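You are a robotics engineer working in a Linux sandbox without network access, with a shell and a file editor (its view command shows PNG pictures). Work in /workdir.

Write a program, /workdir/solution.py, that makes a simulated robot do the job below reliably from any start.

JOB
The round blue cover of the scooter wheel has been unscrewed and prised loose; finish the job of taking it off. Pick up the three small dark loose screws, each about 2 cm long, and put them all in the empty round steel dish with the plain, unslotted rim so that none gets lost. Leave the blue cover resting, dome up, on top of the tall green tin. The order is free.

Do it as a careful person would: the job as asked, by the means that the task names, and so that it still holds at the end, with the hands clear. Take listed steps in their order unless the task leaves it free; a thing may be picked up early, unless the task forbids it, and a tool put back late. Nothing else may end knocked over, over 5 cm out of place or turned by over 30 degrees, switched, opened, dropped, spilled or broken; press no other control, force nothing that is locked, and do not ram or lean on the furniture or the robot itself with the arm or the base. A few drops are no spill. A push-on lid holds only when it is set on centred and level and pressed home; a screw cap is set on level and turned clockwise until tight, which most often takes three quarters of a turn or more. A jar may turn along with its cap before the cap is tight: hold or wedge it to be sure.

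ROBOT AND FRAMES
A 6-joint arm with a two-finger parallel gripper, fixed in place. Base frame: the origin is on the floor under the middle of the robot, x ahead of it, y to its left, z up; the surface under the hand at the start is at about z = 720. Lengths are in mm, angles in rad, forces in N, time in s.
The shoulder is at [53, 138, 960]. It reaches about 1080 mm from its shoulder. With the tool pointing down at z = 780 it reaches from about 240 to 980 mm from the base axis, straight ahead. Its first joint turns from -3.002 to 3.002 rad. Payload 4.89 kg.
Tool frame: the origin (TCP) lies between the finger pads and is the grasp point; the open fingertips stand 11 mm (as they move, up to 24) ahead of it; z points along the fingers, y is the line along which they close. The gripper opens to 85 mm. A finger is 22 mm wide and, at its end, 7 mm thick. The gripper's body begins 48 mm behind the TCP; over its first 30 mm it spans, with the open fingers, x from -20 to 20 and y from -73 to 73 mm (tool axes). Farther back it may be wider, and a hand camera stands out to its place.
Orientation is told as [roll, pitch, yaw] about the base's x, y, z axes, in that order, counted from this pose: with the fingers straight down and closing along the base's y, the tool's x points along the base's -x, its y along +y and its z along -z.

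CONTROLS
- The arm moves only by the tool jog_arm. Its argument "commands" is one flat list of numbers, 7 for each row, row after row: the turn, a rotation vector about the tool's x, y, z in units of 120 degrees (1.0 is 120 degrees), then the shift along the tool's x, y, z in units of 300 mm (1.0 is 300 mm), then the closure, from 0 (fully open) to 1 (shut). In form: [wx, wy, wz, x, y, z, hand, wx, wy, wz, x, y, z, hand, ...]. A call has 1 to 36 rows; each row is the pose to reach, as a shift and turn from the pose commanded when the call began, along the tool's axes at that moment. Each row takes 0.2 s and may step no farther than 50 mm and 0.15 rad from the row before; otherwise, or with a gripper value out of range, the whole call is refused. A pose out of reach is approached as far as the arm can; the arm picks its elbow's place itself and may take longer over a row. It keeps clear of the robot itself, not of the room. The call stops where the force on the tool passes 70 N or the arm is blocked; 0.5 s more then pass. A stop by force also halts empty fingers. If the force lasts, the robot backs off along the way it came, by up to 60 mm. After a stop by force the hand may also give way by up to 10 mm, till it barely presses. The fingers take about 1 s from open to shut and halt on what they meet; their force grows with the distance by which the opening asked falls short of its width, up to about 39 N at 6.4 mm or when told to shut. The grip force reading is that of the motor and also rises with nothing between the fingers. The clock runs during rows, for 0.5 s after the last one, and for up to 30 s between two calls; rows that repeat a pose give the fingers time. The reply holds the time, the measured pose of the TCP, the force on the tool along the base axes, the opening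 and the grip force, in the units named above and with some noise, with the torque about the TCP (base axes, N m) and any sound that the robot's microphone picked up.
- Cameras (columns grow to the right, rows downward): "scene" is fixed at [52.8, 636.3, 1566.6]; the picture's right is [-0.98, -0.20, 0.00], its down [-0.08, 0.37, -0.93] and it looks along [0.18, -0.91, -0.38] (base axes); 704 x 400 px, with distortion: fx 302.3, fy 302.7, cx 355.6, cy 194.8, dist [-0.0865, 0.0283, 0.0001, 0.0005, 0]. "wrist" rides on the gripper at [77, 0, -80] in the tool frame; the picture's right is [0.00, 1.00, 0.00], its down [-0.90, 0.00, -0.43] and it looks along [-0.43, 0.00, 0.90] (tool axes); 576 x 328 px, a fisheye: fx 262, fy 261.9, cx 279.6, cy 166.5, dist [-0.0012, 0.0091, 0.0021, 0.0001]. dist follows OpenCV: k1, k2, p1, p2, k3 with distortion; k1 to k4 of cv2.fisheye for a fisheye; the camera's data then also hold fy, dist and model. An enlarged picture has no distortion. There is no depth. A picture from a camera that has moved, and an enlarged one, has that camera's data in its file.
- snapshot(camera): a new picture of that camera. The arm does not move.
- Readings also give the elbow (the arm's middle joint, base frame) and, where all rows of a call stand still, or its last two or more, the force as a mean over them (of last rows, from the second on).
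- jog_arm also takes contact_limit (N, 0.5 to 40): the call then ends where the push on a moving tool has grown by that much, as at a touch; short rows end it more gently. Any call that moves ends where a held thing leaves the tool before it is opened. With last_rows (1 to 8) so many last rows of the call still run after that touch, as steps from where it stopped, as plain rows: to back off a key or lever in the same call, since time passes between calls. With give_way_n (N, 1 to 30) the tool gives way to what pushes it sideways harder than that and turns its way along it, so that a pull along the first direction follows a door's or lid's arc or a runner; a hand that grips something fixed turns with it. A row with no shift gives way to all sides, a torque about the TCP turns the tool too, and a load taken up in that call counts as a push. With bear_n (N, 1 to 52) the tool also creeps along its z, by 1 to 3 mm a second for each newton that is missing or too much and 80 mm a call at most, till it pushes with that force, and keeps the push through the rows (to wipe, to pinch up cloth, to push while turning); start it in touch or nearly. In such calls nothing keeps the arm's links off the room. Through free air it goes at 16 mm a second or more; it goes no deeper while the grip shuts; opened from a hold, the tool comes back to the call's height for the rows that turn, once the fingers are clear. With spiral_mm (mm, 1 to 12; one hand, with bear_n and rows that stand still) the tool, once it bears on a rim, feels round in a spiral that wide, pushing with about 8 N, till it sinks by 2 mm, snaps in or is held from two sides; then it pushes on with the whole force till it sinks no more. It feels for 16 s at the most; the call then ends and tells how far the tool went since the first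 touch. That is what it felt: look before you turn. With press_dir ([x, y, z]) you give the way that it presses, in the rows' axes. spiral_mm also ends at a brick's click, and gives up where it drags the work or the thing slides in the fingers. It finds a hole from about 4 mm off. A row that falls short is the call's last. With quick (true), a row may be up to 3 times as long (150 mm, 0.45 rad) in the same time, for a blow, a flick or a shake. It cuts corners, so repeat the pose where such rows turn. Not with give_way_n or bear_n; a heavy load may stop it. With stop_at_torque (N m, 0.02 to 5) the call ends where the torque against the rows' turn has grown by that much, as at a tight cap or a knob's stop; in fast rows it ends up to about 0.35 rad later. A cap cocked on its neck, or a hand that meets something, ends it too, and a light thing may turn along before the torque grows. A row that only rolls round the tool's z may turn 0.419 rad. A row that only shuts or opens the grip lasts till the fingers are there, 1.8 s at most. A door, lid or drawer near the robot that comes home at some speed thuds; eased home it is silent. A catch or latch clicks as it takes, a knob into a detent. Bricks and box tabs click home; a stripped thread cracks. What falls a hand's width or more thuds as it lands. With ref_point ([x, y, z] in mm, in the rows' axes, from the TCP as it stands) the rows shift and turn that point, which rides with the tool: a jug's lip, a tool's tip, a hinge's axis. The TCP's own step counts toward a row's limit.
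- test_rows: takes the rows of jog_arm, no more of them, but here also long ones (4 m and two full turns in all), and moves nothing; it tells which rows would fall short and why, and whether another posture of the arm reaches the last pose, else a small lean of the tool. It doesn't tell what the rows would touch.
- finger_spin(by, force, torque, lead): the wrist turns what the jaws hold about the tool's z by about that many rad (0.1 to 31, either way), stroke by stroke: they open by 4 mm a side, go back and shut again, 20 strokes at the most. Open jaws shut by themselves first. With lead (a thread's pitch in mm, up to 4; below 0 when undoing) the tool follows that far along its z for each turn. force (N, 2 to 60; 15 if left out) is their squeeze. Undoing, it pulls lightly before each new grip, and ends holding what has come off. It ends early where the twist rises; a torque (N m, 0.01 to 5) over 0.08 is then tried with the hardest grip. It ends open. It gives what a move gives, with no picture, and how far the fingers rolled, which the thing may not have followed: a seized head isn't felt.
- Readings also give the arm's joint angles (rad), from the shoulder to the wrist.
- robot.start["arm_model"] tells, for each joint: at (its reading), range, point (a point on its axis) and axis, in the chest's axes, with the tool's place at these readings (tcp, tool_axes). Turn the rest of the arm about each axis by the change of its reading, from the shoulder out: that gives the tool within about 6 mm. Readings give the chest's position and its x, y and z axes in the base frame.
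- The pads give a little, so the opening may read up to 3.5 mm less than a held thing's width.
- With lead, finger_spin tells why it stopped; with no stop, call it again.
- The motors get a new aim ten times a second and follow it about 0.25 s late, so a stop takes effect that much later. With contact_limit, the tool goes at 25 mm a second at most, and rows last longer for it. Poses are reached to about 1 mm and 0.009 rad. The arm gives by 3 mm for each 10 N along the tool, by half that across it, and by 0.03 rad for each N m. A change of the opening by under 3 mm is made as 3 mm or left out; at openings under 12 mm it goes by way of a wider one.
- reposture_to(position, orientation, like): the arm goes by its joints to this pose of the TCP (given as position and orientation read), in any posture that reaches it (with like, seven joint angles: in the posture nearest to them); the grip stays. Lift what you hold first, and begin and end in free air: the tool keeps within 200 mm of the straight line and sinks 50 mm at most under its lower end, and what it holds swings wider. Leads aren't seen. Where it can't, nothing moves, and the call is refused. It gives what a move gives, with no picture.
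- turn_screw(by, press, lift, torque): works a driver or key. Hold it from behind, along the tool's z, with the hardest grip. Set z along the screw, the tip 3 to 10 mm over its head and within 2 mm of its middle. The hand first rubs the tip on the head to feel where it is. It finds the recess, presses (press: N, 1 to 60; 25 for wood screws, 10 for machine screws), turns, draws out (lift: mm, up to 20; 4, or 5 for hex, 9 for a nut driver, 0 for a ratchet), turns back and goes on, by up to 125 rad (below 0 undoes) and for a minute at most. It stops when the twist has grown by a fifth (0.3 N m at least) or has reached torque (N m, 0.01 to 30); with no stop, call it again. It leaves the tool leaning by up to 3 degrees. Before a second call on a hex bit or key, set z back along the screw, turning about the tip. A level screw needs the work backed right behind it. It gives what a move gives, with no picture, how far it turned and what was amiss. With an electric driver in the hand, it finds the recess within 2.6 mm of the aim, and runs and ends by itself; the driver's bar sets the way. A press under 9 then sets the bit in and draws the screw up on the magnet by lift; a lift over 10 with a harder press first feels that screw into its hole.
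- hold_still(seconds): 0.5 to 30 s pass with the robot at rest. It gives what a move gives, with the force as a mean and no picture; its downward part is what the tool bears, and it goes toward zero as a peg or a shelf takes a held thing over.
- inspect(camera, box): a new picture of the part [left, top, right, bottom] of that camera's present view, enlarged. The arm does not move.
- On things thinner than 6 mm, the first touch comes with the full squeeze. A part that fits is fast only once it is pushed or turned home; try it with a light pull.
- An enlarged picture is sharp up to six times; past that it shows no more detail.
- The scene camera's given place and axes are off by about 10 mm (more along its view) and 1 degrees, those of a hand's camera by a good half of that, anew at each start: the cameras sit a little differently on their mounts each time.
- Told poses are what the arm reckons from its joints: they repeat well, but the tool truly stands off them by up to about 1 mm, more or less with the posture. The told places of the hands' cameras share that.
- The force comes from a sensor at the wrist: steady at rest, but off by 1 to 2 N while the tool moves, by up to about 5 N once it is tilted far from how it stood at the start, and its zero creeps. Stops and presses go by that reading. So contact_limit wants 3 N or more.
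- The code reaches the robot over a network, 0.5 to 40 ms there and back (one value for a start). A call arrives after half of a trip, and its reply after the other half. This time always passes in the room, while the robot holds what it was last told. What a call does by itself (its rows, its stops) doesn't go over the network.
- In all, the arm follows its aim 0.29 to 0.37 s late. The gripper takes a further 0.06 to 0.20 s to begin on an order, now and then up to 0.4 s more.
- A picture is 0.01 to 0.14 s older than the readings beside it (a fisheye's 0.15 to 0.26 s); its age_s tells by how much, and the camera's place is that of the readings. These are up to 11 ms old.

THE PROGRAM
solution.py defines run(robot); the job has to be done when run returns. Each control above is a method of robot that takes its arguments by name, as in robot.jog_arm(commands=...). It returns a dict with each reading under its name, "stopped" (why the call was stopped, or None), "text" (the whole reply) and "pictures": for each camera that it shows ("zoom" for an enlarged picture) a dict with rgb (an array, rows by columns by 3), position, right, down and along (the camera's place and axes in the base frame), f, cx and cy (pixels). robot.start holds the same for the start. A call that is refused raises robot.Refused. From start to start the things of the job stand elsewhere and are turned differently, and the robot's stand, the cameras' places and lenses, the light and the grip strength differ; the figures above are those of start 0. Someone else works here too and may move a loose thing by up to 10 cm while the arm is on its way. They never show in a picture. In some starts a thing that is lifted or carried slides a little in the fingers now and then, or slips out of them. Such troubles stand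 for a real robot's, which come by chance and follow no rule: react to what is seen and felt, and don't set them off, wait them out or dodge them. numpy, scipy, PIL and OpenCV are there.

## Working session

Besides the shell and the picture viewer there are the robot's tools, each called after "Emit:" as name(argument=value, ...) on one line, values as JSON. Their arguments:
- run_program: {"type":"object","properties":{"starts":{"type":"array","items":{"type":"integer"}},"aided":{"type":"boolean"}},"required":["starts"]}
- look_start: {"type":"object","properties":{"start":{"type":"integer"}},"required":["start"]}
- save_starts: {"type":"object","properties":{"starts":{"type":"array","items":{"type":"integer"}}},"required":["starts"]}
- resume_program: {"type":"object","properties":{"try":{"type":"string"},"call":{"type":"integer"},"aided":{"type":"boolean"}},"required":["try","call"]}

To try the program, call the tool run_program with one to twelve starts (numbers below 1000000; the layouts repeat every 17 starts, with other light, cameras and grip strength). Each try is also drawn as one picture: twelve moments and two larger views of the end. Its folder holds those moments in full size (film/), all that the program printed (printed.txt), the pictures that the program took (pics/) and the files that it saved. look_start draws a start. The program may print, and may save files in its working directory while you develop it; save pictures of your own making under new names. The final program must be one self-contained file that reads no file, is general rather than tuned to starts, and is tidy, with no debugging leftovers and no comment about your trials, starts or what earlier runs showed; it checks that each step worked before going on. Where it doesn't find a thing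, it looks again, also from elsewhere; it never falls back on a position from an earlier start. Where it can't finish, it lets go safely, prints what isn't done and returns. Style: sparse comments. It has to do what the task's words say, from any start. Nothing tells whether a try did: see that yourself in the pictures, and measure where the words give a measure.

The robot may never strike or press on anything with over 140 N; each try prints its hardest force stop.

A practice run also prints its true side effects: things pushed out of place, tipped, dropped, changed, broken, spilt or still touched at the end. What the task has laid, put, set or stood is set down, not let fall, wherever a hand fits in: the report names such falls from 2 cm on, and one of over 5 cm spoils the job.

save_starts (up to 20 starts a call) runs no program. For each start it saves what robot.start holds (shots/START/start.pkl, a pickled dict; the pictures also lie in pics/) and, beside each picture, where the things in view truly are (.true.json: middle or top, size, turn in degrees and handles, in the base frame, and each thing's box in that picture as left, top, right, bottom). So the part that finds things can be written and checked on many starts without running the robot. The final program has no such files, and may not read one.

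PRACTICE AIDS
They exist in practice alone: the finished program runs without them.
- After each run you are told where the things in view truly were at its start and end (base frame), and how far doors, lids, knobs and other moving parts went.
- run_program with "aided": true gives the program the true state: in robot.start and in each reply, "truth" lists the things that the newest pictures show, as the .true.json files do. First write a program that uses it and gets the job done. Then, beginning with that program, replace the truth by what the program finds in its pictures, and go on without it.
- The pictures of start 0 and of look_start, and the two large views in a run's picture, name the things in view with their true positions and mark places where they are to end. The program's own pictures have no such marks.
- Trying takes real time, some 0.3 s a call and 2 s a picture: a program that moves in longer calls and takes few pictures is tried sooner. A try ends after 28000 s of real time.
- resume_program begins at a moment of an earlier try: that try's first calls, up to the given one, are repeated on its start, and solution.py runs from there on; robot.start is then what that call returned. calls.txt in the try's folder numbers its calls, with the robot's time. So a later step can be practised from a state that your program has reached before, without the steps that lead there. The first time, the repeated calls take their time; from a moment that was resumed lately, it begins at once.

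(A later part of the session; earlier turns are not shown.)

```bash
cd /workdir && cat job.py && cat foot.py && cat build.sh
```

```text
# ---------------------------------------------------------------- the job

class Job:
    SCREW_GAP, RELEASE_GAP, COVER_GAP = 28.0, 24.0, 32.0

    def __init__(self, robot):
        self.arm = Arm(robot)
        self.room = self.dish = self.cover = self.tin = None
        self.loose, self.in_dish, self.decoys = [], [], []
        self.stored = 0
        self.cover_placed = False

    def survey(self):
        arm = self.arm
        arm.move([arm.p[0], arm.p[1], max(arm.p[2], 1100)], DOWN)
        views = []
        for tcp, (yaw, pitch, roll) in SURVEY:
            arm.move(tcp, turn(yaw * UP) @ Rot.from_euler('xy', [roll, pitch]).as_matrix() @ DOWN)
            views.append(arm.look())
        arm.mount, cloud = calibrate(views)
        room = self.room = Room(views, cloud)
        note('room', arm.mount, room.levels, room.wheel, room.front, len(cloud))
        self.dish = find_dish(views, room.table, WORK_LOW, WORK_HIGH)
        self.cover = find_cover(views, room.table + 2 * TYRE_TUBE)
        self.tin = find_tin(views, room.table)
        for centre, radius in ((self.dish, 90), (self.tin, 100), (self.cover and self.cover.centre, 150)):
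            if centre is not None:
                room.forget(centre, radius)
        self.loose = self.screws_in(views, room.levels[0], WORK_LOW, WORK_HIGH)

    def obstacles(self, *more, cover=True):
        clouds = [self.room.points, *more]
        if self.dish is not None:
            clouds.append(solid([(r, h) for r, h in np.linspace(DISH[0], DISH[1], 6)], self.dish, n=120))
        if self.tin is not None:
            radius, height = TIN[1]
            wall = [(radius, h) for h in np.arange(0, height, 10)]
            clouds.append(solid(wall + [(r, height) for r in np.arange(radius, 0, -10)], self.tin))
        if cover and self.cover is not None:
            clouds.append(self.cover.points())
        return Obstacles(*clouds)

    def within_reach(self, p, R):
        """The point, drawn toward the robot as far as the arm needs."""
        for pull in range(0, 300, 20):
            if self.arm.solve(p - pull * outward(p), R) is not None:
                return p - pull * outward(p)
        return p

    def travel(self, p, R, step=40.0):
        """Go to a pose in free air, rising over what stands in between."""
        arm, obstacles = self.arm, self.obstacles(*[screw.points() for screw in self.loose])
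        gap = max(arm.gap, arm.asked_gap)
        needed = min(22.0, obstacles.clearance([arm.pose, (p, R)], gap) - 1)
        routes = []
        for rise in (None, 0, 40, 80, 130, 180):
            route = [(p, R)]
            if rise is not None:
                z = max(arm.p[2], p[2]) + rise
                route = [(self.within_reach(np.r_[q[:2], z], S), S) for q, S in (arm.pose, (p, R))] + route
            way = [pose for a, b in zip([arm.pose] + route, route) for pose in between(a, b, 25)]
            routes.append((min(obstacles.clearance(way, gap), needed), route))
            if routes[-1][0] >= needed:
                break
        clearance, route = max(routes, key=lambda entry: entry[0])
        if len(route) > 1:
            note('route', clearance, needed, [q for q, _ in route])
        for q, S in route:
            if np.linalg.norm(q - arm.p) > 2 or q is p:
                if not arm.move(q, S, step) and arm.stopped:
                    return False
        return np.linalg.norm(arm.p - p) < 8

    def aim_at(self, spot, distance=300.0, swing=0.0, lean=0.2):
        """Bring the camera about that far from the spot, facing it; swing walks round it."""
        view, obstacles = self.arm.view, self.obstacles()
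        eye, along = view.tool.T @ (view.pos - view.tcp), view.tool.T @ view.axes[:, 2]
        heading = np.arctan2(spot[1], spot[0]) + swing
        options = []
        for more, farther in itertools.product((0.0, 0.2, -0.2, 0.4), (0, 50, 100, 170, 250)):
            R = hand_down(heading, lean + more, toward(heading))
            p = spot - R @ (eye + along * (distance + farther))
            options.append((farther + 300 * abs(more), p, R))
        for _, p, R in sorted(options, key=lambda option: option[0]):
            if obstacles.clearance([(p, R)], self.arm.asked_gap) > 35 and self.arm.solve(p, R) is not None:
                return self.travel(p, R, 40.0 if self.arm.asked_gap else 25.0)
        return False

    def views_of(self, spot, distance, swings=(-0.6, 0.6), lean=0.0):
        return [self.arm.look() for swing in swings if self.aim_at(spot, distance, swing, lean)]

    def bench_spots(self, near=None):
        """Places to look at that cover the bench, nearest first."""
        spots = plane_grid((560, -780), (900, 300), 250.0, self.room.table).reshape(-1, 3)
        spots = sorted(spots, key=lambda spot: apart(spot, self.arm.p if near is None else near))
        return spots if near is None else [np.r_[near[:2], self.room.table]] + spots

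    # ------------------------------------------------------------ screws

    def screws_in(self, views, level, low, high):
        """Screws outside the dish that the views suggest on a level."""
        on_level = cKDTree(self.room.cloud[abs(self.room.cloud[:, 2] - level) < 6, :2])

        def wanted(xy):
            outside = self.dish is None or level > self.room.table or apart(xy, self.dish) > DISH[0][0]
            new = all(np.linalg.norm(np.r_[xy, level] - decoy) > 10 for decoy in self.decoys)
            return outside and new and np.hypot(*xy) < 1150 and on_level.query(xy)[0] < 150

        low, high = np.maximum(low, on_level.mins - 80), np.minimum(high, on_level.maxes + 80)
        return find_screws(views, level, low, high, wanted, 0.36)[:6] if views and all(high > low) else []

    def confirm(self, screw):
        """Have a close look at a likely screw; the screw as seen there, or None."""
        if not self.aim_at(screw.centre):
            return None
        seen = fit_screw([self.arm.zoom(screw.centre, 36)], screw.centre, screw.level, 9.0)
        note('confirm', screw.centre, screw.score, seen.centre, seen.heading, seen.score)
        if seen.score < 0.58:
            if seen.score > 0.35:
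                self.decoys.append(np.r_[screw.centre[:2], screw.level])
            return None
        return seen

    def searches(self, near):
        """Lists of likely screws: those known already, then from ever more places."""
        yield self.loose[:SCREW_COUNT - self.stored]
        top, table = self.room.levels[0], self.room.table
        on_top = self.room.cloud[abs(self.room.cloud[:, 2] - top) < 4]
        edge = np.percentile(on_top[:, 0], 2) + 70
        places = [np.r_[near[:2], top], np.r_[near[:2], table]] if near is not None else []
        places = [spot for spot in places if spot[2] == table or spot[0] > edge - 160]
        places += [np.array([edge, y, top]) for y in np.percentile(on_top[:, 1], [70, 20])]
        places += self.bench_spots(self.dish)[:7]
        for spot in places:
            views = self.views_of(spot, 300.0, (-0.5, 0.5, 0.0), 0.15)
            self.loose = self.screws_in(views, spot[2], spot[:2] - 230, spot[:2] + 230)
            yield self.loose[:3]

    def next_screw(self, near):
        for likely in self.searches(near):
            for screw in likely:
                self.loose.remove(screw)
                seen = self.confirm(screw)
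                if seen is not None:
                    return seen
                if screw.score > 0.55:
                    near = screw.centre
        return None

    def screw_grasp(self, screw, R):
        """The TCP that puts the pads round the screw with the fingertips just off the surface."""
        lowest = (np.vstack([fingertips(12.0), fingertips(self.SCREW_GAP)]) @ R.T)[:, 2].min()
        z = screw.level + (5.0 if screw.standing else 1.5) - lowest
        head = screw.centre + (7.0 if screw.standing else 3.0) * screw.axis
        return head + R[:, 2] * (z - head[2]) / R[2, 2]

    def plan_grasp(self, screw, failed):
        """The hand's turn that takes the screw with most room to spare, or None."""
        points = self.room.points
        fixed = points[abs(points[:, 2] - screw.level) > 14]
        others = [other.points() for other in self.loose if apart(other.centre, screw.centre) > 10]
        saved, self.room.points = points, fixed
        obstacles = self.obstacles(*others)
        self.room.points = saved
        out = outward(screw.centre)
        radial = np.arctan2(out[1], out[0])
        if screw.standing:
            yaws = [(radial + d, 0.0) for d in np.arange(-8, 9) * np.pi / 16]
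        else:
            square_on = radial + (screw.heading - radial + np.pi / 2) % np.pi - np.pi / 2
            yaws = [(square_on + d + flip, 12 * abs(d)) for d in (0, -0.25, 0.25, -0.5, 0.5) for flip in (0, -np.pi, np.pi)]
        leans = [(0.0, out)] + [(lean, toward(radial + a)) for lean in (0.12, 0.24, 0.38, 0.55) for a in (0, 1.57, -1.57)]
        options = []
        for (yaw, skew), (lean, way) in itertools.product(yaws, leans):
            R = hand_down(yaw, lean, way)
            if abs(yaw - radial) < 2.6 and all(Rot.from_matrix(R.T @ S).magnitude() > 0.45 for S in failed):
                p = self.screw_grasp(screw, R)
                room = obstacles.clearance(between((self.hover(p, R), R), (p, R), 8), self.SCREW_GAP)
                cost = skew + 12 * lean + 25 * abs(R[2, 1]) + 1.5 * abs(yaw - radial) - 2 * min(room, 12) - 6 * min(room, 2)
                options.append((cost, room, p, R))
        for cost, room, p, R in sorted(options, key=lambda option: option[0])[:150]:
            if all(self.arm.solve(q, R) is not None for q in (self.hover(p, R), p + 12 * outward(p), p + 35 * UP)):
                note('grasp', p, R[:, 2], R[:, 1], room, cost)
                return R
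        return None

    @staticmethod
    def hover(p, R):
        return p + 30 * UP - 25 * R[:, 2]

    def pick(self, screw):
        """Take the screw; its points in the tool frame, or None."""
        arm, failed = self.arm, []
        for _ in range(3):
            R = self.plan_grasp(screw, failed)
            if R is None:
                return None
            arm.grip(self.SCREW_GAP)
            self.loose.append(screw)
            arrived = self.travel(self.hover(self.screw_grasp(screw, R), R), R)
            self.loose.remove(screw)
            if not arrived:
                failed.append(R)
                continue
            seen = fit_screw([arm.zoom(screw.centre, 30)], screw.centre, screw.level)
            note('hover', seen.centre, seen.heading, seen.score)
            if seen.score < 0.45:
                return None
            screw = seen if seen.standing == screw.standing else screw
            p = self.screw_grasp(screw, R)
            arm.move(p + 24 * UP, R, 20.0)
            if arm.move(p, R, 8.0, touch=5.0) or np.linalg.norm(arm.p - p) < 2.5:
                arm.grip(0.0)
                held = (screw.points() - arm.p) @ arm.R
                note('closed', arm.p - p, arm.gap)
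                if not 3.5 < arm.gap < 23:
                    arm.grip(self.SCREW_GAP)
                arm.move(p + 35 * UP, R, 15.0)
                return held if self.holding() else None
            arm.move(self.hover(p, R), R, 15.0)
            failed.append(R)
        return None

    def holding(self):
        return self.arm.asked_gap == 0 and self.arm.gap > 2.5

    def view_dish(self):
        """Look into the dish from above and note where it and the screws in it are."""
        for spot in [self.dish] * (self.dish is not None) + self.bench_spots(self.dish):
            holding = self.holding()
            self.aim_at(spot + 20 * UP, 330.0, lean=-0.1)
            if holding and not self.holding():
                return False
            dish = find_dish([self.arm.look()], self.room.table, spot[:2] - 200, spot[:2] + 200)
            if dish is not None:
                self.dish = dish
                floor, radius = dish[2] + DISH[1][1], DISH[1][0]
                view = self.arm.zoom(dish + 20 * UP, 85)
                self.in_dish = find_screws([view], floor, dish[:2] - radius, dish[:2] + radius,
                                           lambda xy: apart(xy, dish) < radius, 0.48, 9.0)
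                return True
        return False

    def plan_release(self, held, level, centre, failed):
        """The pose that sets the held screw on a free part of the level round centre."""
        obstacles = self.obstacles(*[screw.points() for screw in self.in_dish])
        out = outward(centre)
        radial = np.arctan2(out[1], out[0])
        shifts = [np.zeros(3)] + [r * toward(a) for r in (17, 32) for a in np.arange(10) * np.pi / 5]
        options = []
        for shift, yaw, lean in itertools.product(shifts, (0.0, -0.6, 0.6), (0.0, 0.2, 0.4)):
            R = hand_down(radial + yaw, lean, out)
            lowest = (np.vstack([held, fingertips(self.RELEASE_GAP)]) @ R.T)[:, 2].min()
            p = centre + shift - R @ held.mean(0)
            p[2] = level + 0.7 - lowest
            if all(apart(p, q) > 14 for q in failed):
                room = obstacles.clearance(between((p - 110 * R[:, 2], R), (p, R), 8), self.RELEASE_GAP)
                options.append((15 * lean + 2 * abs(yaw) - 0.02 * np.linalg.norm(shift) - min(room, 14), room, p, R))
        for cost, room, p, R in sorted(options, key=lambda option: option[0]):
            if self.arm.solve(p, R) is not None:
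                note('release', p, R[:, 2], room, cost)
                return p, R
        raise Trouble('the dish is out of reach')

    def deliver(self, held):
        """Set the held screw down in the dish. True if it was let go on the dish's floor."""
        arm, failed = self.arm, []
        for _ in range(5):
            if not self.view_dish():
                return False
            dish = self.dish
            p, R = self.plan_release(held, dish[2] + DISH[1][1], dish, failed)
            above = p - 110 * R[:, 2]
            there = self.travel(above, R, 25.0) and arm.move(p - 45 * R[:, 2], R, 20.0)
            if there:
                seen = find_dish([arm.look()], dish[2], dish[:2] - 30, dish[:2] + 30)
                there = seen is not None and apart(seen, dish) < 8
            if there:
                arm.move(p - 18 * R[:, 2], R, 15.0)
                arm.move(p, R, 6.0, touch=4.0)
                there = np.linalg.norm(arm.p - p) < 13
                failed.append(p)
            released = there and self.holding()
            note('set down', released, arm.p - p, arm.gap)
            if released:
                arm.grip(self.RELEASE_GAP)
            if apart(arm.p, p) < 60 and arm.p[2] < above[2]:
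                arm.move(above, R, 20.0)
            if not self.holding():
                return released
        return False

    def put_back(self, screw, held):
        p, R = self.plan_release(held, screw.level, screw.centre, [])
        self.travel(self.hover(p, R), R, 25.0)
        self.arm.move(p, R, 6.0, touch=4.0)
        self.arm.grip(self.RELEASE_GAP)
        self.arm.move(self.hover(p, R), R, 15.0)

    def store_screws(self):
        arm, near = self.arm, None
        if self.dish is None and not self.view_dish():
            raise Trouble('the steel dish was not found')
        for _ in range(12):
            arm.grip(FULL_GAP)
            screw = self.next_screw(near)
            if screw is None:
                return
            near, held = screw.centre, self.pick(screw)
            if held is None:
                self.loose = []
                continue
            delivered = self.deliver(held)
            if self.holding():
                self.put_back(screw, held)
                raise Trouble('the screw could not be set down in the dish')
            near = None if delivered else arm.p
            arm.grip(FULL_GAP)
            self.view_dish()
            self.stored = max(self.stored + delivered, len(self.in_dish))
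            note('stored', self.stored, len(self.in_dish))
            if self.stored >= SCREW_COUNT:
                return

    # ------------------------------------------------------------ cover

    def locate_cover_and_tin(self):
        """Look from above for whichever of the two is not known."""
        table = self.room.table
        for spot in self.bench_spots(self.room.wheel):
            if self.cover is not None and self.tin is not None:
                return
            views = self.views_of(spot + 100 * UP, 380.0)
            self.cover = self.cover or find_cover(views, table + 2 * TYRE_TUBE)
            self.tin = find_tin(views, table) if self.tin is None else self.tin
        if self.cover is None or self.tin is None:
            raise Trouble('the cover or the green tin was not found')

    def pinch_headings(self, cover):
        """Headings from which the rim can be pinched, those with most room under it first."""
        table, front = self.room.table, self.room.front
        bench = plane_grid((front, cover.centre[1] - 450), (cover.centre[0] + 450, cover.centre[1] + 450), 8.0, table)
        obstacles = self.obstacles(bench.reshape(-1, 3), cover=False)
        options = []
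        for heading in np.arange(-1.7, 1.2, 0.05):
            p, R = cover.pinch(heading)
            room = obstacles.clearance(between((p - 50 * R[:, 2], R), (p, R), 5), self.COVER_GAP)
            q = self.arm.solve(p - 50 * R[:, 2], R, SIDE_POSTURE, 0.06)
            if room > -2 and q is not None and q[5] < -0.3 and self.arm.solve(p, R, q) is not None:
                options.append((min(room, 12) - 60 * max(q[3] - 2.7, 0) - abs(heading + 0.8), heading))
        note('headings', sorted(options, reverse=True)[:5])
        return [heading for _, heading in sorted(options, reverse=True)]

    def stand_off(self, cover, heading):
        """The pose from which the level hand overlooks the cover."""
        return cover.centre - 185 * toward(heading) + 190 * UP, hand_level(heading)

    def turn_hand_level(self, heading):
        arm = self.arm
        p, R = self.stand_off(self.cover, heading)
        p[2] = max(p[2], 1020)
        if arm.q[5] < 0:
            return arm.move([arm.p[0], arm.p[1], max(arm.p[2], 980)]) and arm.move(p, R)
        q = arm.solve(p, R, SIDE_POSTURE)
        for start in ((520, -50, 1120), (560, -200, 1150)):
            if q is not None and self.travel(np.array(start, float), DOWN) and arm.reposture(p, R, q):
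                return True
        return False

    def view_from_side(self, centre, heading, heights=(170, 85)):
        """Views of a place from the level hand at some heights over it."""
        views = []
        for height in heights:
            self.arm.move(centre - 185 * toward(heading) + height * UP, hand_level(heading))
            views.append(self.arm.look())
        return views

    def pinch_cover(self):
        """Take the cover by its rim. The heading it is held from, or None."""
        arm = self.arm
        headings = self.pinch_headings(self.cover)
        heading = next((h for h in headings[:6] if self.turn_hand_level(h)), None)
        if heading is None:
            raise Trouble('no part of the cover\'s rim can be reached')
        arm.grip(FULL_GAP)
        cover = find_cover(self.view_from_side(self.cover.centre, heading), self.cover.centre[2])
        if cover is None:
            return None
        moved, self.cover = apart(cover.centre, self.cover.centre) > 25, cover
        if moved:
            return None
        for heading in self.pinch_headings(cover)[:12]:
            p, R = cover.pinch(heading)
            before = p - 48 * R[:, 2]
            if arm.can_pass((before + 45 * UP, R), (before, R), (p, R)):
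                break
        else:
            raise Trouble('the arm cannot pass to the cover\'s rim')
        arm.grip(self.COVER_GAP)
        arm.move(before + 45 * UP, R, 25.0)
        if arm.move(before, R, 15.0, touch=10.0):
            arm.move(p, R, 8.0, touch=6.0)
        note('at rim', heading, arm.p - p)
        if np.linalg.norm(arm.p - p) < 9:
            arm.grip(0.0)
            note('pinched', arm.gap)
            if self.holding() and arm.gap < 10:
                return heading
            arm.grip(self.COVER_GAP)
        self.back_away()
        return None

    def back_away(self):
        arm = self.arm
        arm.move(arm.p - 58 * arm.R[:, 2], step=12.0)
        arm.move(arm.p + 70 * UP, step=25.0)

    def held_cover(self, view, carried):
        """The held cover as the view shows it, starting from where it should be."""
        centre, normal = view.tcp + view.tool @ carried[0], view.tool @ carried[1]
        x = np.r_[centre, 100 * normal[:2] / normal[2]]
        patches = [p for p in outlines(view, 'blue') if np.median(abs(outline_error(*p, Cover.silhouette(x)))) < 25]
        pivot = view.tcp

        def tipped(angles):
            swing = turn(np.r_[angles, 0] / 100)
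            n = swing @ normal
            return np.r_[pivot + swing @ (centre - pivot), 100 * n[:2] / n[2]]

        if not patches:
            return None
        return Cover(tipped(fit_outlines(patches, lambda a: Cover.silhouette(tipped(a)), [0.0, 0.0], (6, 1.2), 0.3)))

    def seat_heading(self, heading):
        """The heading, near the given one, that leaves the hand most room at the tin."""
        seat = Cover(np.r_[self.tin + (TIN[1][1] - SEAT_DEPTH) * UP, 0, 0])
        obstacles, options = Obstacles(self.room.points), []
        for h in np.arange(-1.5, 0.3, 0.1):
            p, R = seat.pinch(h)
            qs = [self.arm.solve(q, R, SIDE_POSTURE, 0.15) for q in (p + 50 * UP, p - 65 * R[:, 2])]
            if all(q is not None and q[5] < -0.4 for q in qs):
                room = obstacles.clearance(between((p - 60 * R[:, 2], R), (p, R), 3), self.COVER_GAP)
                options.append((min(room, 40) - 10 * abs(h - heading), h))
        return max(options)[1] if options else heading

    def seat_cover(self, heading):
        """Carry the pinched cover to the tin and set it down. False if it left the fingers on the way."""
        arm, table = self.arm, self.room.table
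        home = arm.pose
        carried = arm.R.T @ (self.cover.centre - arm.p), hand_level(heading).T @ UP
        carried = hand_level(heading).T @ (PINCH_RADIUS * toward(heading) - PINCH_HEIGHT * UP), carried[1]
        seat = table + TIN[1][1] - SEAT_DEPTH

        def carry(centre, R, step=20.0, touch=None):
            arm.move(centre - R @ carried[0], R, step, touch)
            return self.holding()

        arm.move(arm.p + 25 * UP, step=8.0)
        R = hand_level(heading)
        if not self.holding() or not carry(np.r_[self.cover.centre[:2], seat + 45], R):
            return False
        R = hand_level(self.seat_heading(heading))
        for _ in range(6):
            over = np.r_[self.tin[:2], seat + 45]
            if not carry(over, R):
                return False
            view = arm.look()
            tin, cover = find_tin([view], table), self.held_cover(view, carried)
            note('over tin', tin, cover and (cover.centre, cover.normal), arm.gap)
            if tin is None:
                for shift in ((0, 130, 0), (-110, -60, 0), (90, -90, 0)):
                    if tin is None and carry(over + shift, R):
                        tin = find_tin([arm.look()], table)
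            if tin is None:
                break
            moved, self.tin = apart(tin, self.tin) > 6, tin if apart(tin, self.tin) > 6 else (tin + self.tin) / 2
            if moved:
                continue
            if cover is not None:
                carried = arm.R.T @ (cover.centre - arm.p), arm.R.T @ cover.normal
                R = turn(np.cross(cover.normal, UP)) @ arm.R
            if not carry(np.r_[self.tin[:2], seat + 20], R, 10.0):
                return False
            carry(np.r_[self.tin[:2], seat - 1.5], R, 5.0, 5.0)
            note('seated', arm.p + arm.R @ carried[0], arm.gap)
            arm.grip(self.COVER_GAP)
            self.back_away()
            return True
        if carry(np.r_[self.cover.centre[:2], seat + 45], home[1]):
            arm.move(home[0] + 20 * UP, home[1], 15.0)
            arm.move(*home, 5.0, 6.0)
            arm.grip(self.COVER_GAP)
            self.back_away()
        raise Trouble('the green tin is not where the cover can be set on it')

    def place_cover(self):
        arm, table = self.arm, self.room.table
        self.locate_cover_and_tin()
        for _ in range(5):
            heading = self.pinch_cover()
            if heading is None:
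                continue
            seated = self.seat_cover(heading)
            arm.grip(FULL_GAP)
            heading = np.arctan2(arm.R[1, 2], arm.R[0, 2])
            spot = np.r_[self.tin[:2], table + TIN[1][1]] if seated else arm.p + PINCH_RADIUS * toward(heading)
            views = self.view_from_side(spot, heading, (70, 150) if seated else (20, 100))
            cover, tin = find_cover(views, table + TIN[1][1] if seated else table + 80), find_tin(views, table)
            if cover is None:
                raise Trouble('the cover is out of sight')
            self.cover, self.tin = cover, self.tin if tin is None else tin
            height = cover.centre[2] - table - TIN[1][1] + SEAT_DEPTH
            note('result', cover.centre - self.tin, height, cover.tilt)
            self.cover_placed = apart(cover.centre, self.tin) < 45 and abs(height) < 12 and cover.tilt < 0.17
            if self.cover_placed and apart(cover.centre, self.tin) < 15:
                return


def run(robot):
    job = Job(robot)
    try:
        job.survey()
    except (Trouble, robot.Refused) as trouble:
        print(f'Nothing is done: {trouble}.')
        return
    for step in (job.store_screws, job.place_cover):
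        try:
            step()
        except (Trouble, robot.Refused) as trouble:
            print(f'Stopped: {trouble}.')
    if job.stored < SCREW_COUNT:
        print(f'Not done: only {job.stored} of {SCREW_COUNT} screws are in the dish.')
    if not job.cover_placed:
        print('Not done: the cover is not resting on the green tin.')
    if job.stored >= SCREW_COUNT and job.cover_placed:
        print('Done: the screws are in the dish and the cover rests on the tin.')


# ---- dev only
import pickle, time, traceback
_LOG, _TXT, _T = [], [], [0.0]
def _fmt(x):
    if isinstance(x, (float, np.floating)): return f'{x:.2f}'
    if isinstance(x, np.ndarray): return '[' + ' '.join(f'{v:.1f}' if abs(x).max() > 3 else f'{v:.3f}' for v in x.ravel()) + ']'
    if isinstance(x, (list, tuple)): return '(' + ', '.join(_fmt(v) for v in x) + ')'
    return str(x)[:110]
def note(*a):
    _TXT.append(f'{_T[0]:6.1f} #{len(_LOG)-1} ' + ' '.join(_fmt(x) for x in a))
class _Spy:
    def __init__(s, robot): s.r = robot; s.start = robot.start; s.Refused = robot.Refused; s.truth = None
    def __getattr__(s, n):
        def call(**k):
            r = getattr(s.r, n)(**k)
            _T[0] = r.get('time', _T[0]); _Spy.truth = r.get('truth')
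            for l in r['text'].split('\n'):
                if any(w in l for w in ('sound', 'thud', 'heard')): note('SOUND', l)
            return r
        return call
_init = View.__init__
def _vinit(s, pic, tcp, tool, gap, mount):
    _init(s, pic, tcp, tool, gap, mount)
    _LOG.append(dict(pic=pic, p=tcp, R=tool, gap=gap, mount=mount, truth=getattr(_Spy, 'truth', None), tag=f'{_T[0]}'))
View.__init__ = _vinit
_run = run
def run(robot):
    t = time.process_time()
    try:
        _run(_Spy(robot))
    except Exception:
        print(traceback.format_exc()[-900:])
    finally:
        note('cpu', time.process_time() - t)
        open('notes.txt', 'w').write('\n'.join(_TXT) + '\n')
        pickle.dump(_LOG, open('log.pkl', 'wb'))
cat core.py job.py foot.py > solution.py && python3 -c "import solution"
```

```bash
cd /workdir && cat runs/006_start0/notes.txt; ls runs runs/006_start0
```

```text
  25.3 #9 room [-1.9 1.5 6.1 -0.0 0.0 0.0] (849.81, 719.90) [609.8 -344.7 719.9] 451.96 2954
  25.3 #9 dish [650.0 -28.0] 0.95
  25.3 #9 blue [500.8 -289.6 812.9 -2.8 1.2] (614, 5, 9)
  25.3 #9 green [510.9 -751.7] (250, 3, 9)
  25.3 #9 screws 849.81 (([897.6 60.5], 0.70), ([908.4 -8.5], 0.69), ([838.8 124.7], 0.63), ([990.5 -61.4], 0.50), ([962.0 -144.0], 0.39), ([1006.3 -144.5], 0.39), ([913.2 -318.1], 0.39), ([984.7 -174.6], 0.36), ([1101.2 57.6], 0.36))
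  50.8 #10 confirm [897.6 60.5 859.8] 0.70 [897.8 60.7 859.8] None 0.89
  50.8 #10 grasp [897.8 60.7 878.7] [0.000 0.000 -1.000] [-0.067 0.998 0.000] 23.96 -36.00
  55.0 #11 hover [897.8 60.7 859.8] None 0.91
  60.1 #11 closed [-0.681 -0.386 0.489] 11.50
  65.2 #11 SOUND heard: thud
  65.2 #11 short [608.1 -26.0 970.7] [608.6 -26.6 970.9] stopped in row 15: the held thing left the tool; the commanded pose is now the measured one
  68.6 #12 dish [648.0 -28.0] 0.87
  68.6 #13 screws 733.90 (([634.0 -17.3], 0.74))
  68.6 #13 stored 1 1
  72.1 #14 confirm [908.4 -8.5 859.8] 0.69 [908.8 -8.3 859.8] None 0.86
  72.1 #14 grasp [908.8 -8.3 878.7] [0.000 0.000 -1.000] [0.009 1.000 0.000] 12.91 -36.00
  76.0 #15 hover [908.6 -8.5 859.8] None 0.89
  81.1 #15 closed [0.119 -0.036 0.089] 11.50
  86.5 #16 dish [648.0 -28.0] 0.88
  86.5 #17 screws 733.90 (([633.9 -17.3], 0.74))
  86.5 #17 release [680.1 -28.0 763.6] [0.000 0.000 -1.000] 18.90 -14.64
  91.3 #18 dish [652.0 -28.0] 0.79
  94.6 #18 set down True [0.311 0.057 0.491] 11.20
 101.8 #19 dish [648.0 -28.0] 0.87
 101.8 #20 screws 733.90 (([681.9 -28.2], 0.81), ([633.9 -17.3], 0.74))
 101.8 #20 stored 2 2
 105.4 #21 confirm [838.8 124.7 859.8] 0.63 [838.6 124.7 859.8] None 0.90
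 105.4 #21 grasp [838.6 124.7 878.7] [0.000 0.000 -1.000] [-0.803 0.595 0.000] 12.41 -34.82
 109.9 #22 hover [838.2 124.5 859.8] None 0.82
 114.8 #22 closed [-0.031 -0.686 0.289] 11.50
 120.3 #23 dish [648.0 -28.0] 0.87
 120.3 #24 screws 733.90 (([681.8 -28.1], 0.81), ([634.0 -17.3], 0.74))
 120.3 #24 release [637.4 -58.8 763.8] [0.000 0.000 -1.000] 12.94 -13.58
 125.2 #25 dish [646.0 -28.0] 0.58
 128.7 #25 set down True [0.257 -0.412 -0.306] 11.50
 135.6 #26 dish [648.0 -28.0] 0.87
 135.6 #27 screws 733.90 (([682.0 -28.1], 0.82), ([634.0 -17.3], 0.74), ([638.6 -58.5], 0.74))
 135.6 #27 stored 3 3
 135.6 #27 headings ((2.41, -1.00), (1.11, -0.95), (0.63, -1.05), (-1.08, -1.10), (-1.38, -0.90))
 148.0 #29 blue [501.3 -290.2 812.2 -2.7 1.8] (329, 2, 2)
 148.0 #29 headings ((1.36, -1.00), (0.05, -0.95), (-0.52, -1.05), (-2.02, -1.20), (-2.42, -0.90))
 158.0 #29 at rim -1.00 [-0.251 -0.106 0.223]
 159.5 #29 pinched 4.50
 169.7 #30 green [511.7 -753.9] (133, 1, 1)
 169.7 #30 over tin [511.7 -753.9 719.9] ([514.1 -751.3 935.6], [-0.010 0.005 1.000]) 4.50
 173.6 #30 seated [511.4 -752.6 890.2] 4.50
 183.3 #32 blue [510.7 -751.8 890.4 -0.0 -0.1] (351, 2, 2)
 183.3 #32 green [510.7 -752.2] (119, 2, 2)
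 183.3 #32 result [0.0 0.4 170.5] -0.49 0.00
 183.3 #32 cpu 31.70
runs:
002_start0
003_start2
004_start2
005_start0
005_start1
005_start13
005_start3
005_start7
005_start8
006_start0

runs/006_start0:
calls.txt
film
film.png
log.pkl
notes.txt
pics
printed.txt
solution.py
```

```bash
cd /workdir && sed -n 345,398p core.py; cat runs/006_start0/printed.txt; sed -n 20,45p runs/006_start0/calls.txt | cut -c1-250
```

```text
def find_dish(views, table, low, high):
    """The foot of the round dish with a plain rim and a blank floor, or None."""
    step, pad = 2.0, 90
    v, u = np.mgrid[-42:43, -42:43] * step
    rho, phi = np.hypot(u, v), np.arctan2(v, u)
    total = weight = 0.0
    for view, (radius, height) in itertools.product(views, DISH):
        grid = plane_grid(np.subtract(low, pad), np.add(high, pad), step, table + height)
        uv = view.project(grid)
        flat = sample(smooth(view.rgb, max(0.5, 0.4 * step * view.f[0] / (view.pos[2] - table))), uv)
        steep = np.float32(np.clip(3 * unit(view.pos - grid)[..., 2] - 2, 0, 1))
        seen = cv2.erode(sample(view.clear, uv), square(5)) * steep
        edges = edge_field(flat, 0.7, 0.03) * seen[..., None]
        ring = np.exp(-0.5 * ((rho - radius) / 1.6) ** 2)
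        kernel = ring = ring / ring.sum()
        if (radius, height) == DISH[1]:
            inside = (rho > 15) & (rho < radius - 9)
            kernel = ring - inside / inside.sum()
        for i, wave in enumerate((np.cos, np.sin)):
            total = total + cv2.filter2D(edges[..., i], -1, kernel * wave(2 * phi))
        weight = weight + cv2.filter2D(seen, -1, ring)
    score = total / np.maximum(weight, min(0.3 * weight.max() + 0.7, 2.5))
    best = np.unravel_index(score.argmax(), score.shape)
    note('dish', grid[best][:2], score[best])
    return np.r_[grid[best][:2], table] if score[best] > 0.52 else None


def colour_strength(view, colour):
    """Positive where the picture shows the colour, crossing zero halfway up a blurred edge."""
    r, g, b = cv2.split(smooth(view.rgb, 0.8))
    if colour == 'blue':
        chroma, least = b - (r + 2 * g) / 3, 0.2 * b + 7
    else:
        chroma, least = np.minimum(g - r, 4 * (g - b)) - 2 * np.maximum(r - b, 0), 0.13 * g + 2.5
    return chroma - np.maximum(least, 0.45 * cv2.dilate(chroma, square(5)))


def outlines(view, colour):
    """For each large patch of the colour, the rays along the unhidden part of its outline."""
    free = view.clear.copy()
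    if colour == 'green':
        free[ndimage.binary_dilation(colour_strength(view, 'blue') > 0, iterations=3)] = 0
    free = cv2.erode(free, square(5))
    mask = np.uint8(cv2.resize(colour_strength(view, colour), None, fx=3, fy=3) > 0)
    mask = cv2.morphologyEx(cv2.morphologyEx(mask, cv2.MORPH_OPEN, square(5)), cv2.MORPH_CLOSE, square(13))
    found = []
    for contour in cv2.findContours(mask, cv2.RETR_EXTERNAL, cv2.CHAIN_APPROX_NONE)[0]:
        if cv2.contourArea(contour) > 9 * 500:
            uv = (contour[::8, 0] + 0.5) / 3 - 0.5
            uv = uv[free[tuple(np.int32(np.round(uv)).T[::-1])] > 0]
            if len(uv) > 30:
                found.append((view, view.local_rays(uv) @ view.axes.T))
    return found

Done: the screws are in the dish and the cover rests on the tin.
20 49.4 s jog_arm
21 50.8 s jog_arm
22 50.9 s inspect
23 53.1 s jog_arm
24 55.0 s jog_arm
25 55.0 s inspect
26 56.6 s jog_arm
27 58.6 s jog_arm
28 60.1 s jog_arm
29 61.8 s jog_arm
30 65.2 s jog_arm
31 67.3 s jog_arm
32 68.6 s jog_arm
33 68.6 s snapshot
34 68.8 s inspect
35 69.8 s jog_arm
36 72.1 s jog_arm
37 72.1 s inspect
38 74.1 s jog_arm
39 76.0 s jog_arm
40 76.0 s inspect
41 77.6 s jog_arm
42 79.7 s jog_arm
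43 81.1 s jog_arm
44 82.8 s jog_arm
45 86.5 s jog_arm
```

Emit:
run_program(starts=[1,2,3,4,5,6,7,8])

```text
start 1: the program ran to its end; ended at 201 s after 121 calls; force stops 0; side effects: none; picture: runs/007_start1/film.png
truly, at the start (base frame, mm): cover screw middle [863.0, 184.0, 860.0], turned -118.0 degrees; steel parts dish middle [569.0, 51.0, 741.0], turned 177.0 degrees; cover screw middle [900.0, 47.0, 860.0], turned 107.0 degrees; cover screw middle [859.0, 134.0, 860.0], turned -165.0 degrees; wheel cover middle [500.0, -290.0, 824.0], turned -90.0 degrees; grease tin middle [511.0, -729.0, 809.0], turned 96.0 degrees; spark plug middle [791.0, 301.0, 926.0], turned -90.0 degrees
truly, at the end (base frame, mm): steel parts dish middle [569.0, 51.0, 741.0], turned 177.0 degrees; cover screw middle [872.0, 28.0, 860.0], turned 108.0 degrees; cover screw middle [601.0, 50.0, 744.0], turned 158.0 degrees; wheel cover middle [511.0, -732.0, 901.0], turned -90.0 degrees; grease tin middle [511.0, -729.0, 809.0], turned 96.0 degrees; scooter wheel middle [620.0, -350.0, 767.0], turned -90.0 degrees
Stopped: the screw could not be set down in the dish.
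Not done: only 1 of 3 screws are in the dish.

start 2: the program ran to its end; ended at 194 s after 119 calls; force stops 0; side effects: none; picture: runs/007_start2/film.png
truly, at the start (base frame, mm): steel parts dish middle [578.0, -19.0, 741.0], turned 87.0 degrees; wheel cover middle [500.0, -290.0, 824.0], turned -90.0 degrees; grease tin middle [549.0, -753.0, 809.0], turned -1.0 degrees; spark plug middle [791.0, 301.0, 926.0], turned -90.0 degrees
truly, at the end (base frame, mm): steel parts dish middle [578.0, -19.0, 741.0], turned 87.0 degrees; cover screw middle [905.0, 109.0, 860.0], turned 50.0 degrees; cover screw middle [608.0, -19.0, 744.0], turned -16.0 degrees; wheel cover middle [549.0, -754.0, 901.0], turned -89.0 degrees; grease tin middle [549.0, -753.0, 809.0], turned -1.0 degrees; scooter wheel middle [620.0, -350.0, 767.0], turned -90.0 degrees
truly, parts that move: wheel axle turns from 0 (shut) to 360 (open) degrees: 0 at the start, 0 to 0 on the way, 0 at the end
Stopped: the screw could not be set down in the dish.
Not done: only 1 of 3 screws are in the dish.

start 3: the program ran to its end; ended at 245 s after 150 calls; force stops 0; side effects: none; picture: runs/007_start3/film.png
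truly, at the start (base frame, mm): steel parts dish middle [741.0, -1.0, 741.0], turned 24.0 degrees; cover screw middle [879.0, 66.0, 860.0], turned -97.0 degrees; wheel cover middle [500.0, -340.0, 824.0], turned -90.0 degrees; grease tin middle [505.0, -755.0, 809.0], turned -92.0 degrees; spark plug middle [791.0, 251.0, 926.0], turned -90.0 degrees; old engine middle [836.0, 444.0, 852.0], turned -90.0 degrees
truly, at the end (base frame, mm): cover screw middle [771.0, 0.0, 744.0], turned -26.0 degrees; steel parts dish middle [741.0, -1.0, 741.0], turned 24.0 degrees; cover screw middle [740.0, 16.0, 739.0], turned 30.0 degrees; cover screw middle [853.0, 84.0, 860.0], turned -158.0 degrees; wheel cover middle [506.0, -759.0, 901.0], turned -91.0 degrees; grease tin middle [505.0, -755.0, 809.0], turned -92.0 degrees; scooter wheel middle [620.0, -400.0, 767.0], turned -90.0 degrees
Stopped: the screw could not be set down in the dish.
Not done: only 2 of 3 screws are in the dish.

start 4: the program ran to its end; ended at 423 s after 258 calls; force stops 0; side effects: none; picture: runs/007_start4/film.png
truly, at the start (base frame, mm): cover screw middle [869.0, 27.0, 860.0], turned 151.0 degrees; steel parts dish middle [739.0, 76.0, 741.0], turned -174.0 degrees; cover screw middle [901.0, 51.0, 860.0], turned 117.0 degrees; cover screw middle [909.0, -29.0, 860.0], turned -22.0 degrees; wheel cover middle [500.0, -290.0, 824.0], turned -90.0 degrees; grease tin middle [507.0, -672.0, 809.0], turned 179.0 degrees; spark plug middle [791.0, 301.0, 926.0], turned -90.0 degrees; screwdriver middle [874.0, -185.0, 865.0], turned 6.0 degrees
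truly, at the end (base frame, mm): steel parts dish middle [739.0, 76.0, 741.0], turned -174.0 degrees; cover screw middle [923.0, -26.0, 855.0], turned -91.0 degrees; wheel cover middle [508.0, -672.0, 901.0], turned -90.0 degrees; grease tin middle [507.0, -672.0, 809.0], turned 179.0 degrees; scooter wheel middle [620.0, -350.0, 767.0], turned -90.0 degrees
Not done: only 2 of 3 screws are in the dish.

start 5: the program ran to its end; ended at 230 s after 148 calls; force stops 0; side effects: none; picture: runs/007_start5/film.png
truly, at the start (base frame, mm): steel parts dish middle [783.0, 1.0, 741.0], turned -69.0 degrees; wheel cover middle [550.0, -290.0, 824.0], turned -90.0 degrees; grease tin middle [568.0, -685.0, 809.0], turned -2.0 degrees
truly, at the end (base frame, mm): cover screw middle [806.0, 20.0, 744.0], turned 166.0 degrees; steel parts dish middle [783.0, 1.0, 741.0], turned -69.0 degrees; cover screw middle [763.0, 23.0, 739.0], turned -54.0 degrees; cover screw middle [811.0, -10.0, 739.0], turned -7.0 degrees; wheel cover middle [569.0, -687.0, 901.0], turned -87.0 degrees; grease tin middle [568.0, -685.0, 809.0], turned -2.0 degrees; scooter wheel middle [670.0, -350.0, 767.0], turned -90.0 degrees
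Done: the screws are in the dish and the cover rests on the tin.

start 6: the program ran to its end; ended at 234 s after 141 calls; force stops 0; side effects: none; picture: runs/007_start6/film.png
truly, at the start (base frame, mm): cover screw middle [909.0, 101.0, 860.0], turned 148.0 degrees; steel parts dish middle [535.0, 33.0, 741.0], turned 78.0 degrees; cover screw middle [834.0, 120.0, 860.0], turned -133.0 degrees; cover screw middle [855.0, 72.0, 860.0], turned 110.0 degrees; wheel cover middle [500.0, -340.0, 824.0], turned -90.0 degrees; grease tin middle [550.0, -750.0, 809.0], turned -90.0 degrees; spark plug middle [791.0, 251.0, 926.0], turned -90.0 degrees; old engine middle [836.0, 444.0, 852.0], turned -90.0 degrees
truly, at the end (base frame, mm): cover screw middle [508.0, 52.0, 744.0], turned -148.0 degrees; steel parts dish middle [535.0, 33.0, 741.0], turned 78.0 degrees; cover screw middle [539.0, 48.0, 744.0], turned -129.0 degrees; cover screw middle [572.0, 27.0, 739.0], turned -177.0 degrees; wheel cover middle [550.0, -750.0, 901.0], turned -90.0 degrees; grease tin middle [550.0, -750.0, 809.0], turned -90.0 degrees; scooter wheel middle [620.0, -400.0, 767.0], turned -90.0 degrees
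truly, parts that move: wheel axle turns from 0 (shut) to 360 (open) degrees: 0 at the start, 0 to 0 on the way, 0 at the end
Done: the screws are in the dish and the cover rests on the tin.

start 7: the program ran to its end; ended at 432 s after 265 calls; force stops 0; side effects: none; picture: runs/007_start7/film.png
truly, at the start (base frame, mm): cover screw middle [953.0, -94.0, 860.0], turned -115.0 degrees; steel parts dish middle [694.0, -67.0, 741.0], turned 4.0 degrees; cover screw middle [978.0, 95.0, 860.0], turned 61.0 degrees; cover screw middle [919.0, -74.0, 860.0], turned -176.0 degrees; wheel cover middle [550.0, -340.0, 824.0], turned -90.0 degrees; grease tin middle [578.0, -715.0, 809.0], turned 92.0 degrees; spark plug middle [841.0, 251.0, 926.0], turned -90.0 degrees
truly, at the end (base frame, mm): cover screw middle [728.0, -72.0, 739.0], turned -99.0 degrees; steel parts dish middle [694.0, -67.0, 741.0], turned 4.0 degrees; cover screw middle [956.0, -131.0, 855.0], turned -154.0 degrees; wheel cover middle [578.0, -715.0, 901.0], turned -87.0 degrees; grease tin middle [578.0, -715.0, 809.0], turned 93.0 degrees
truly, parts that move: wheel axle turns from 0 (shut) to 360 (open) degrees: 0 at the start, 0 to 0 on the way, 0 at the end
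Stopped: no part of the cover's rim can be reached.
Not done: only 2 of 3 screws are in the dish.
Not done: the cover is not resting on the green tin.

start 8: the program ran to its end; ended at 218 s after 133 calls; force stops 0; side effects: none; picture: runs/007_start8/film.png
truly, at the start (base frame, mm): steel parts dish middle [793.0, 65.0, 741.0], turned 161.0 degrees; cover screw middle [893.0, 161.0, 860.0], turned -134.0 degrees; wheel cover middle [550.0, -290.0, 824.0], turned -90.0 degrees; grease tin middle [554.0, -713.0, 809.0], turned -9.0 degrees; scooter wheel middle [670.0, -350.0, 767.0], turned -90.0 degrees
truly, at the end (base frame, mm): steel parts dish middle [793.0, 65.0, 741.0], turned 161.0 degrees; cover screw middle [824.0, 64.0, 744.0], turned -173.0 degrees; cover screw middle [927.0, -68.0, 855.0], turned 136.0 degrees; wheel cover middle [555.0, -714.0, 901.0], turned -87.0 degrees; grease tin middle [554.0, -713.0, 809.0], turned -9.0 degrees; scooter wheel middle [670.0, -350.0, 767.0], turned -90.0 degrees
truly, parts that move: wheel axle turns from 0 (shut) to 360 (open) degrees: 0 at the start, 0 to 0 on the way, 0 at the end
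Stopped: the screw could not be set down in the dish.
Not done: only 1 of 3 screws are in the dish.
```

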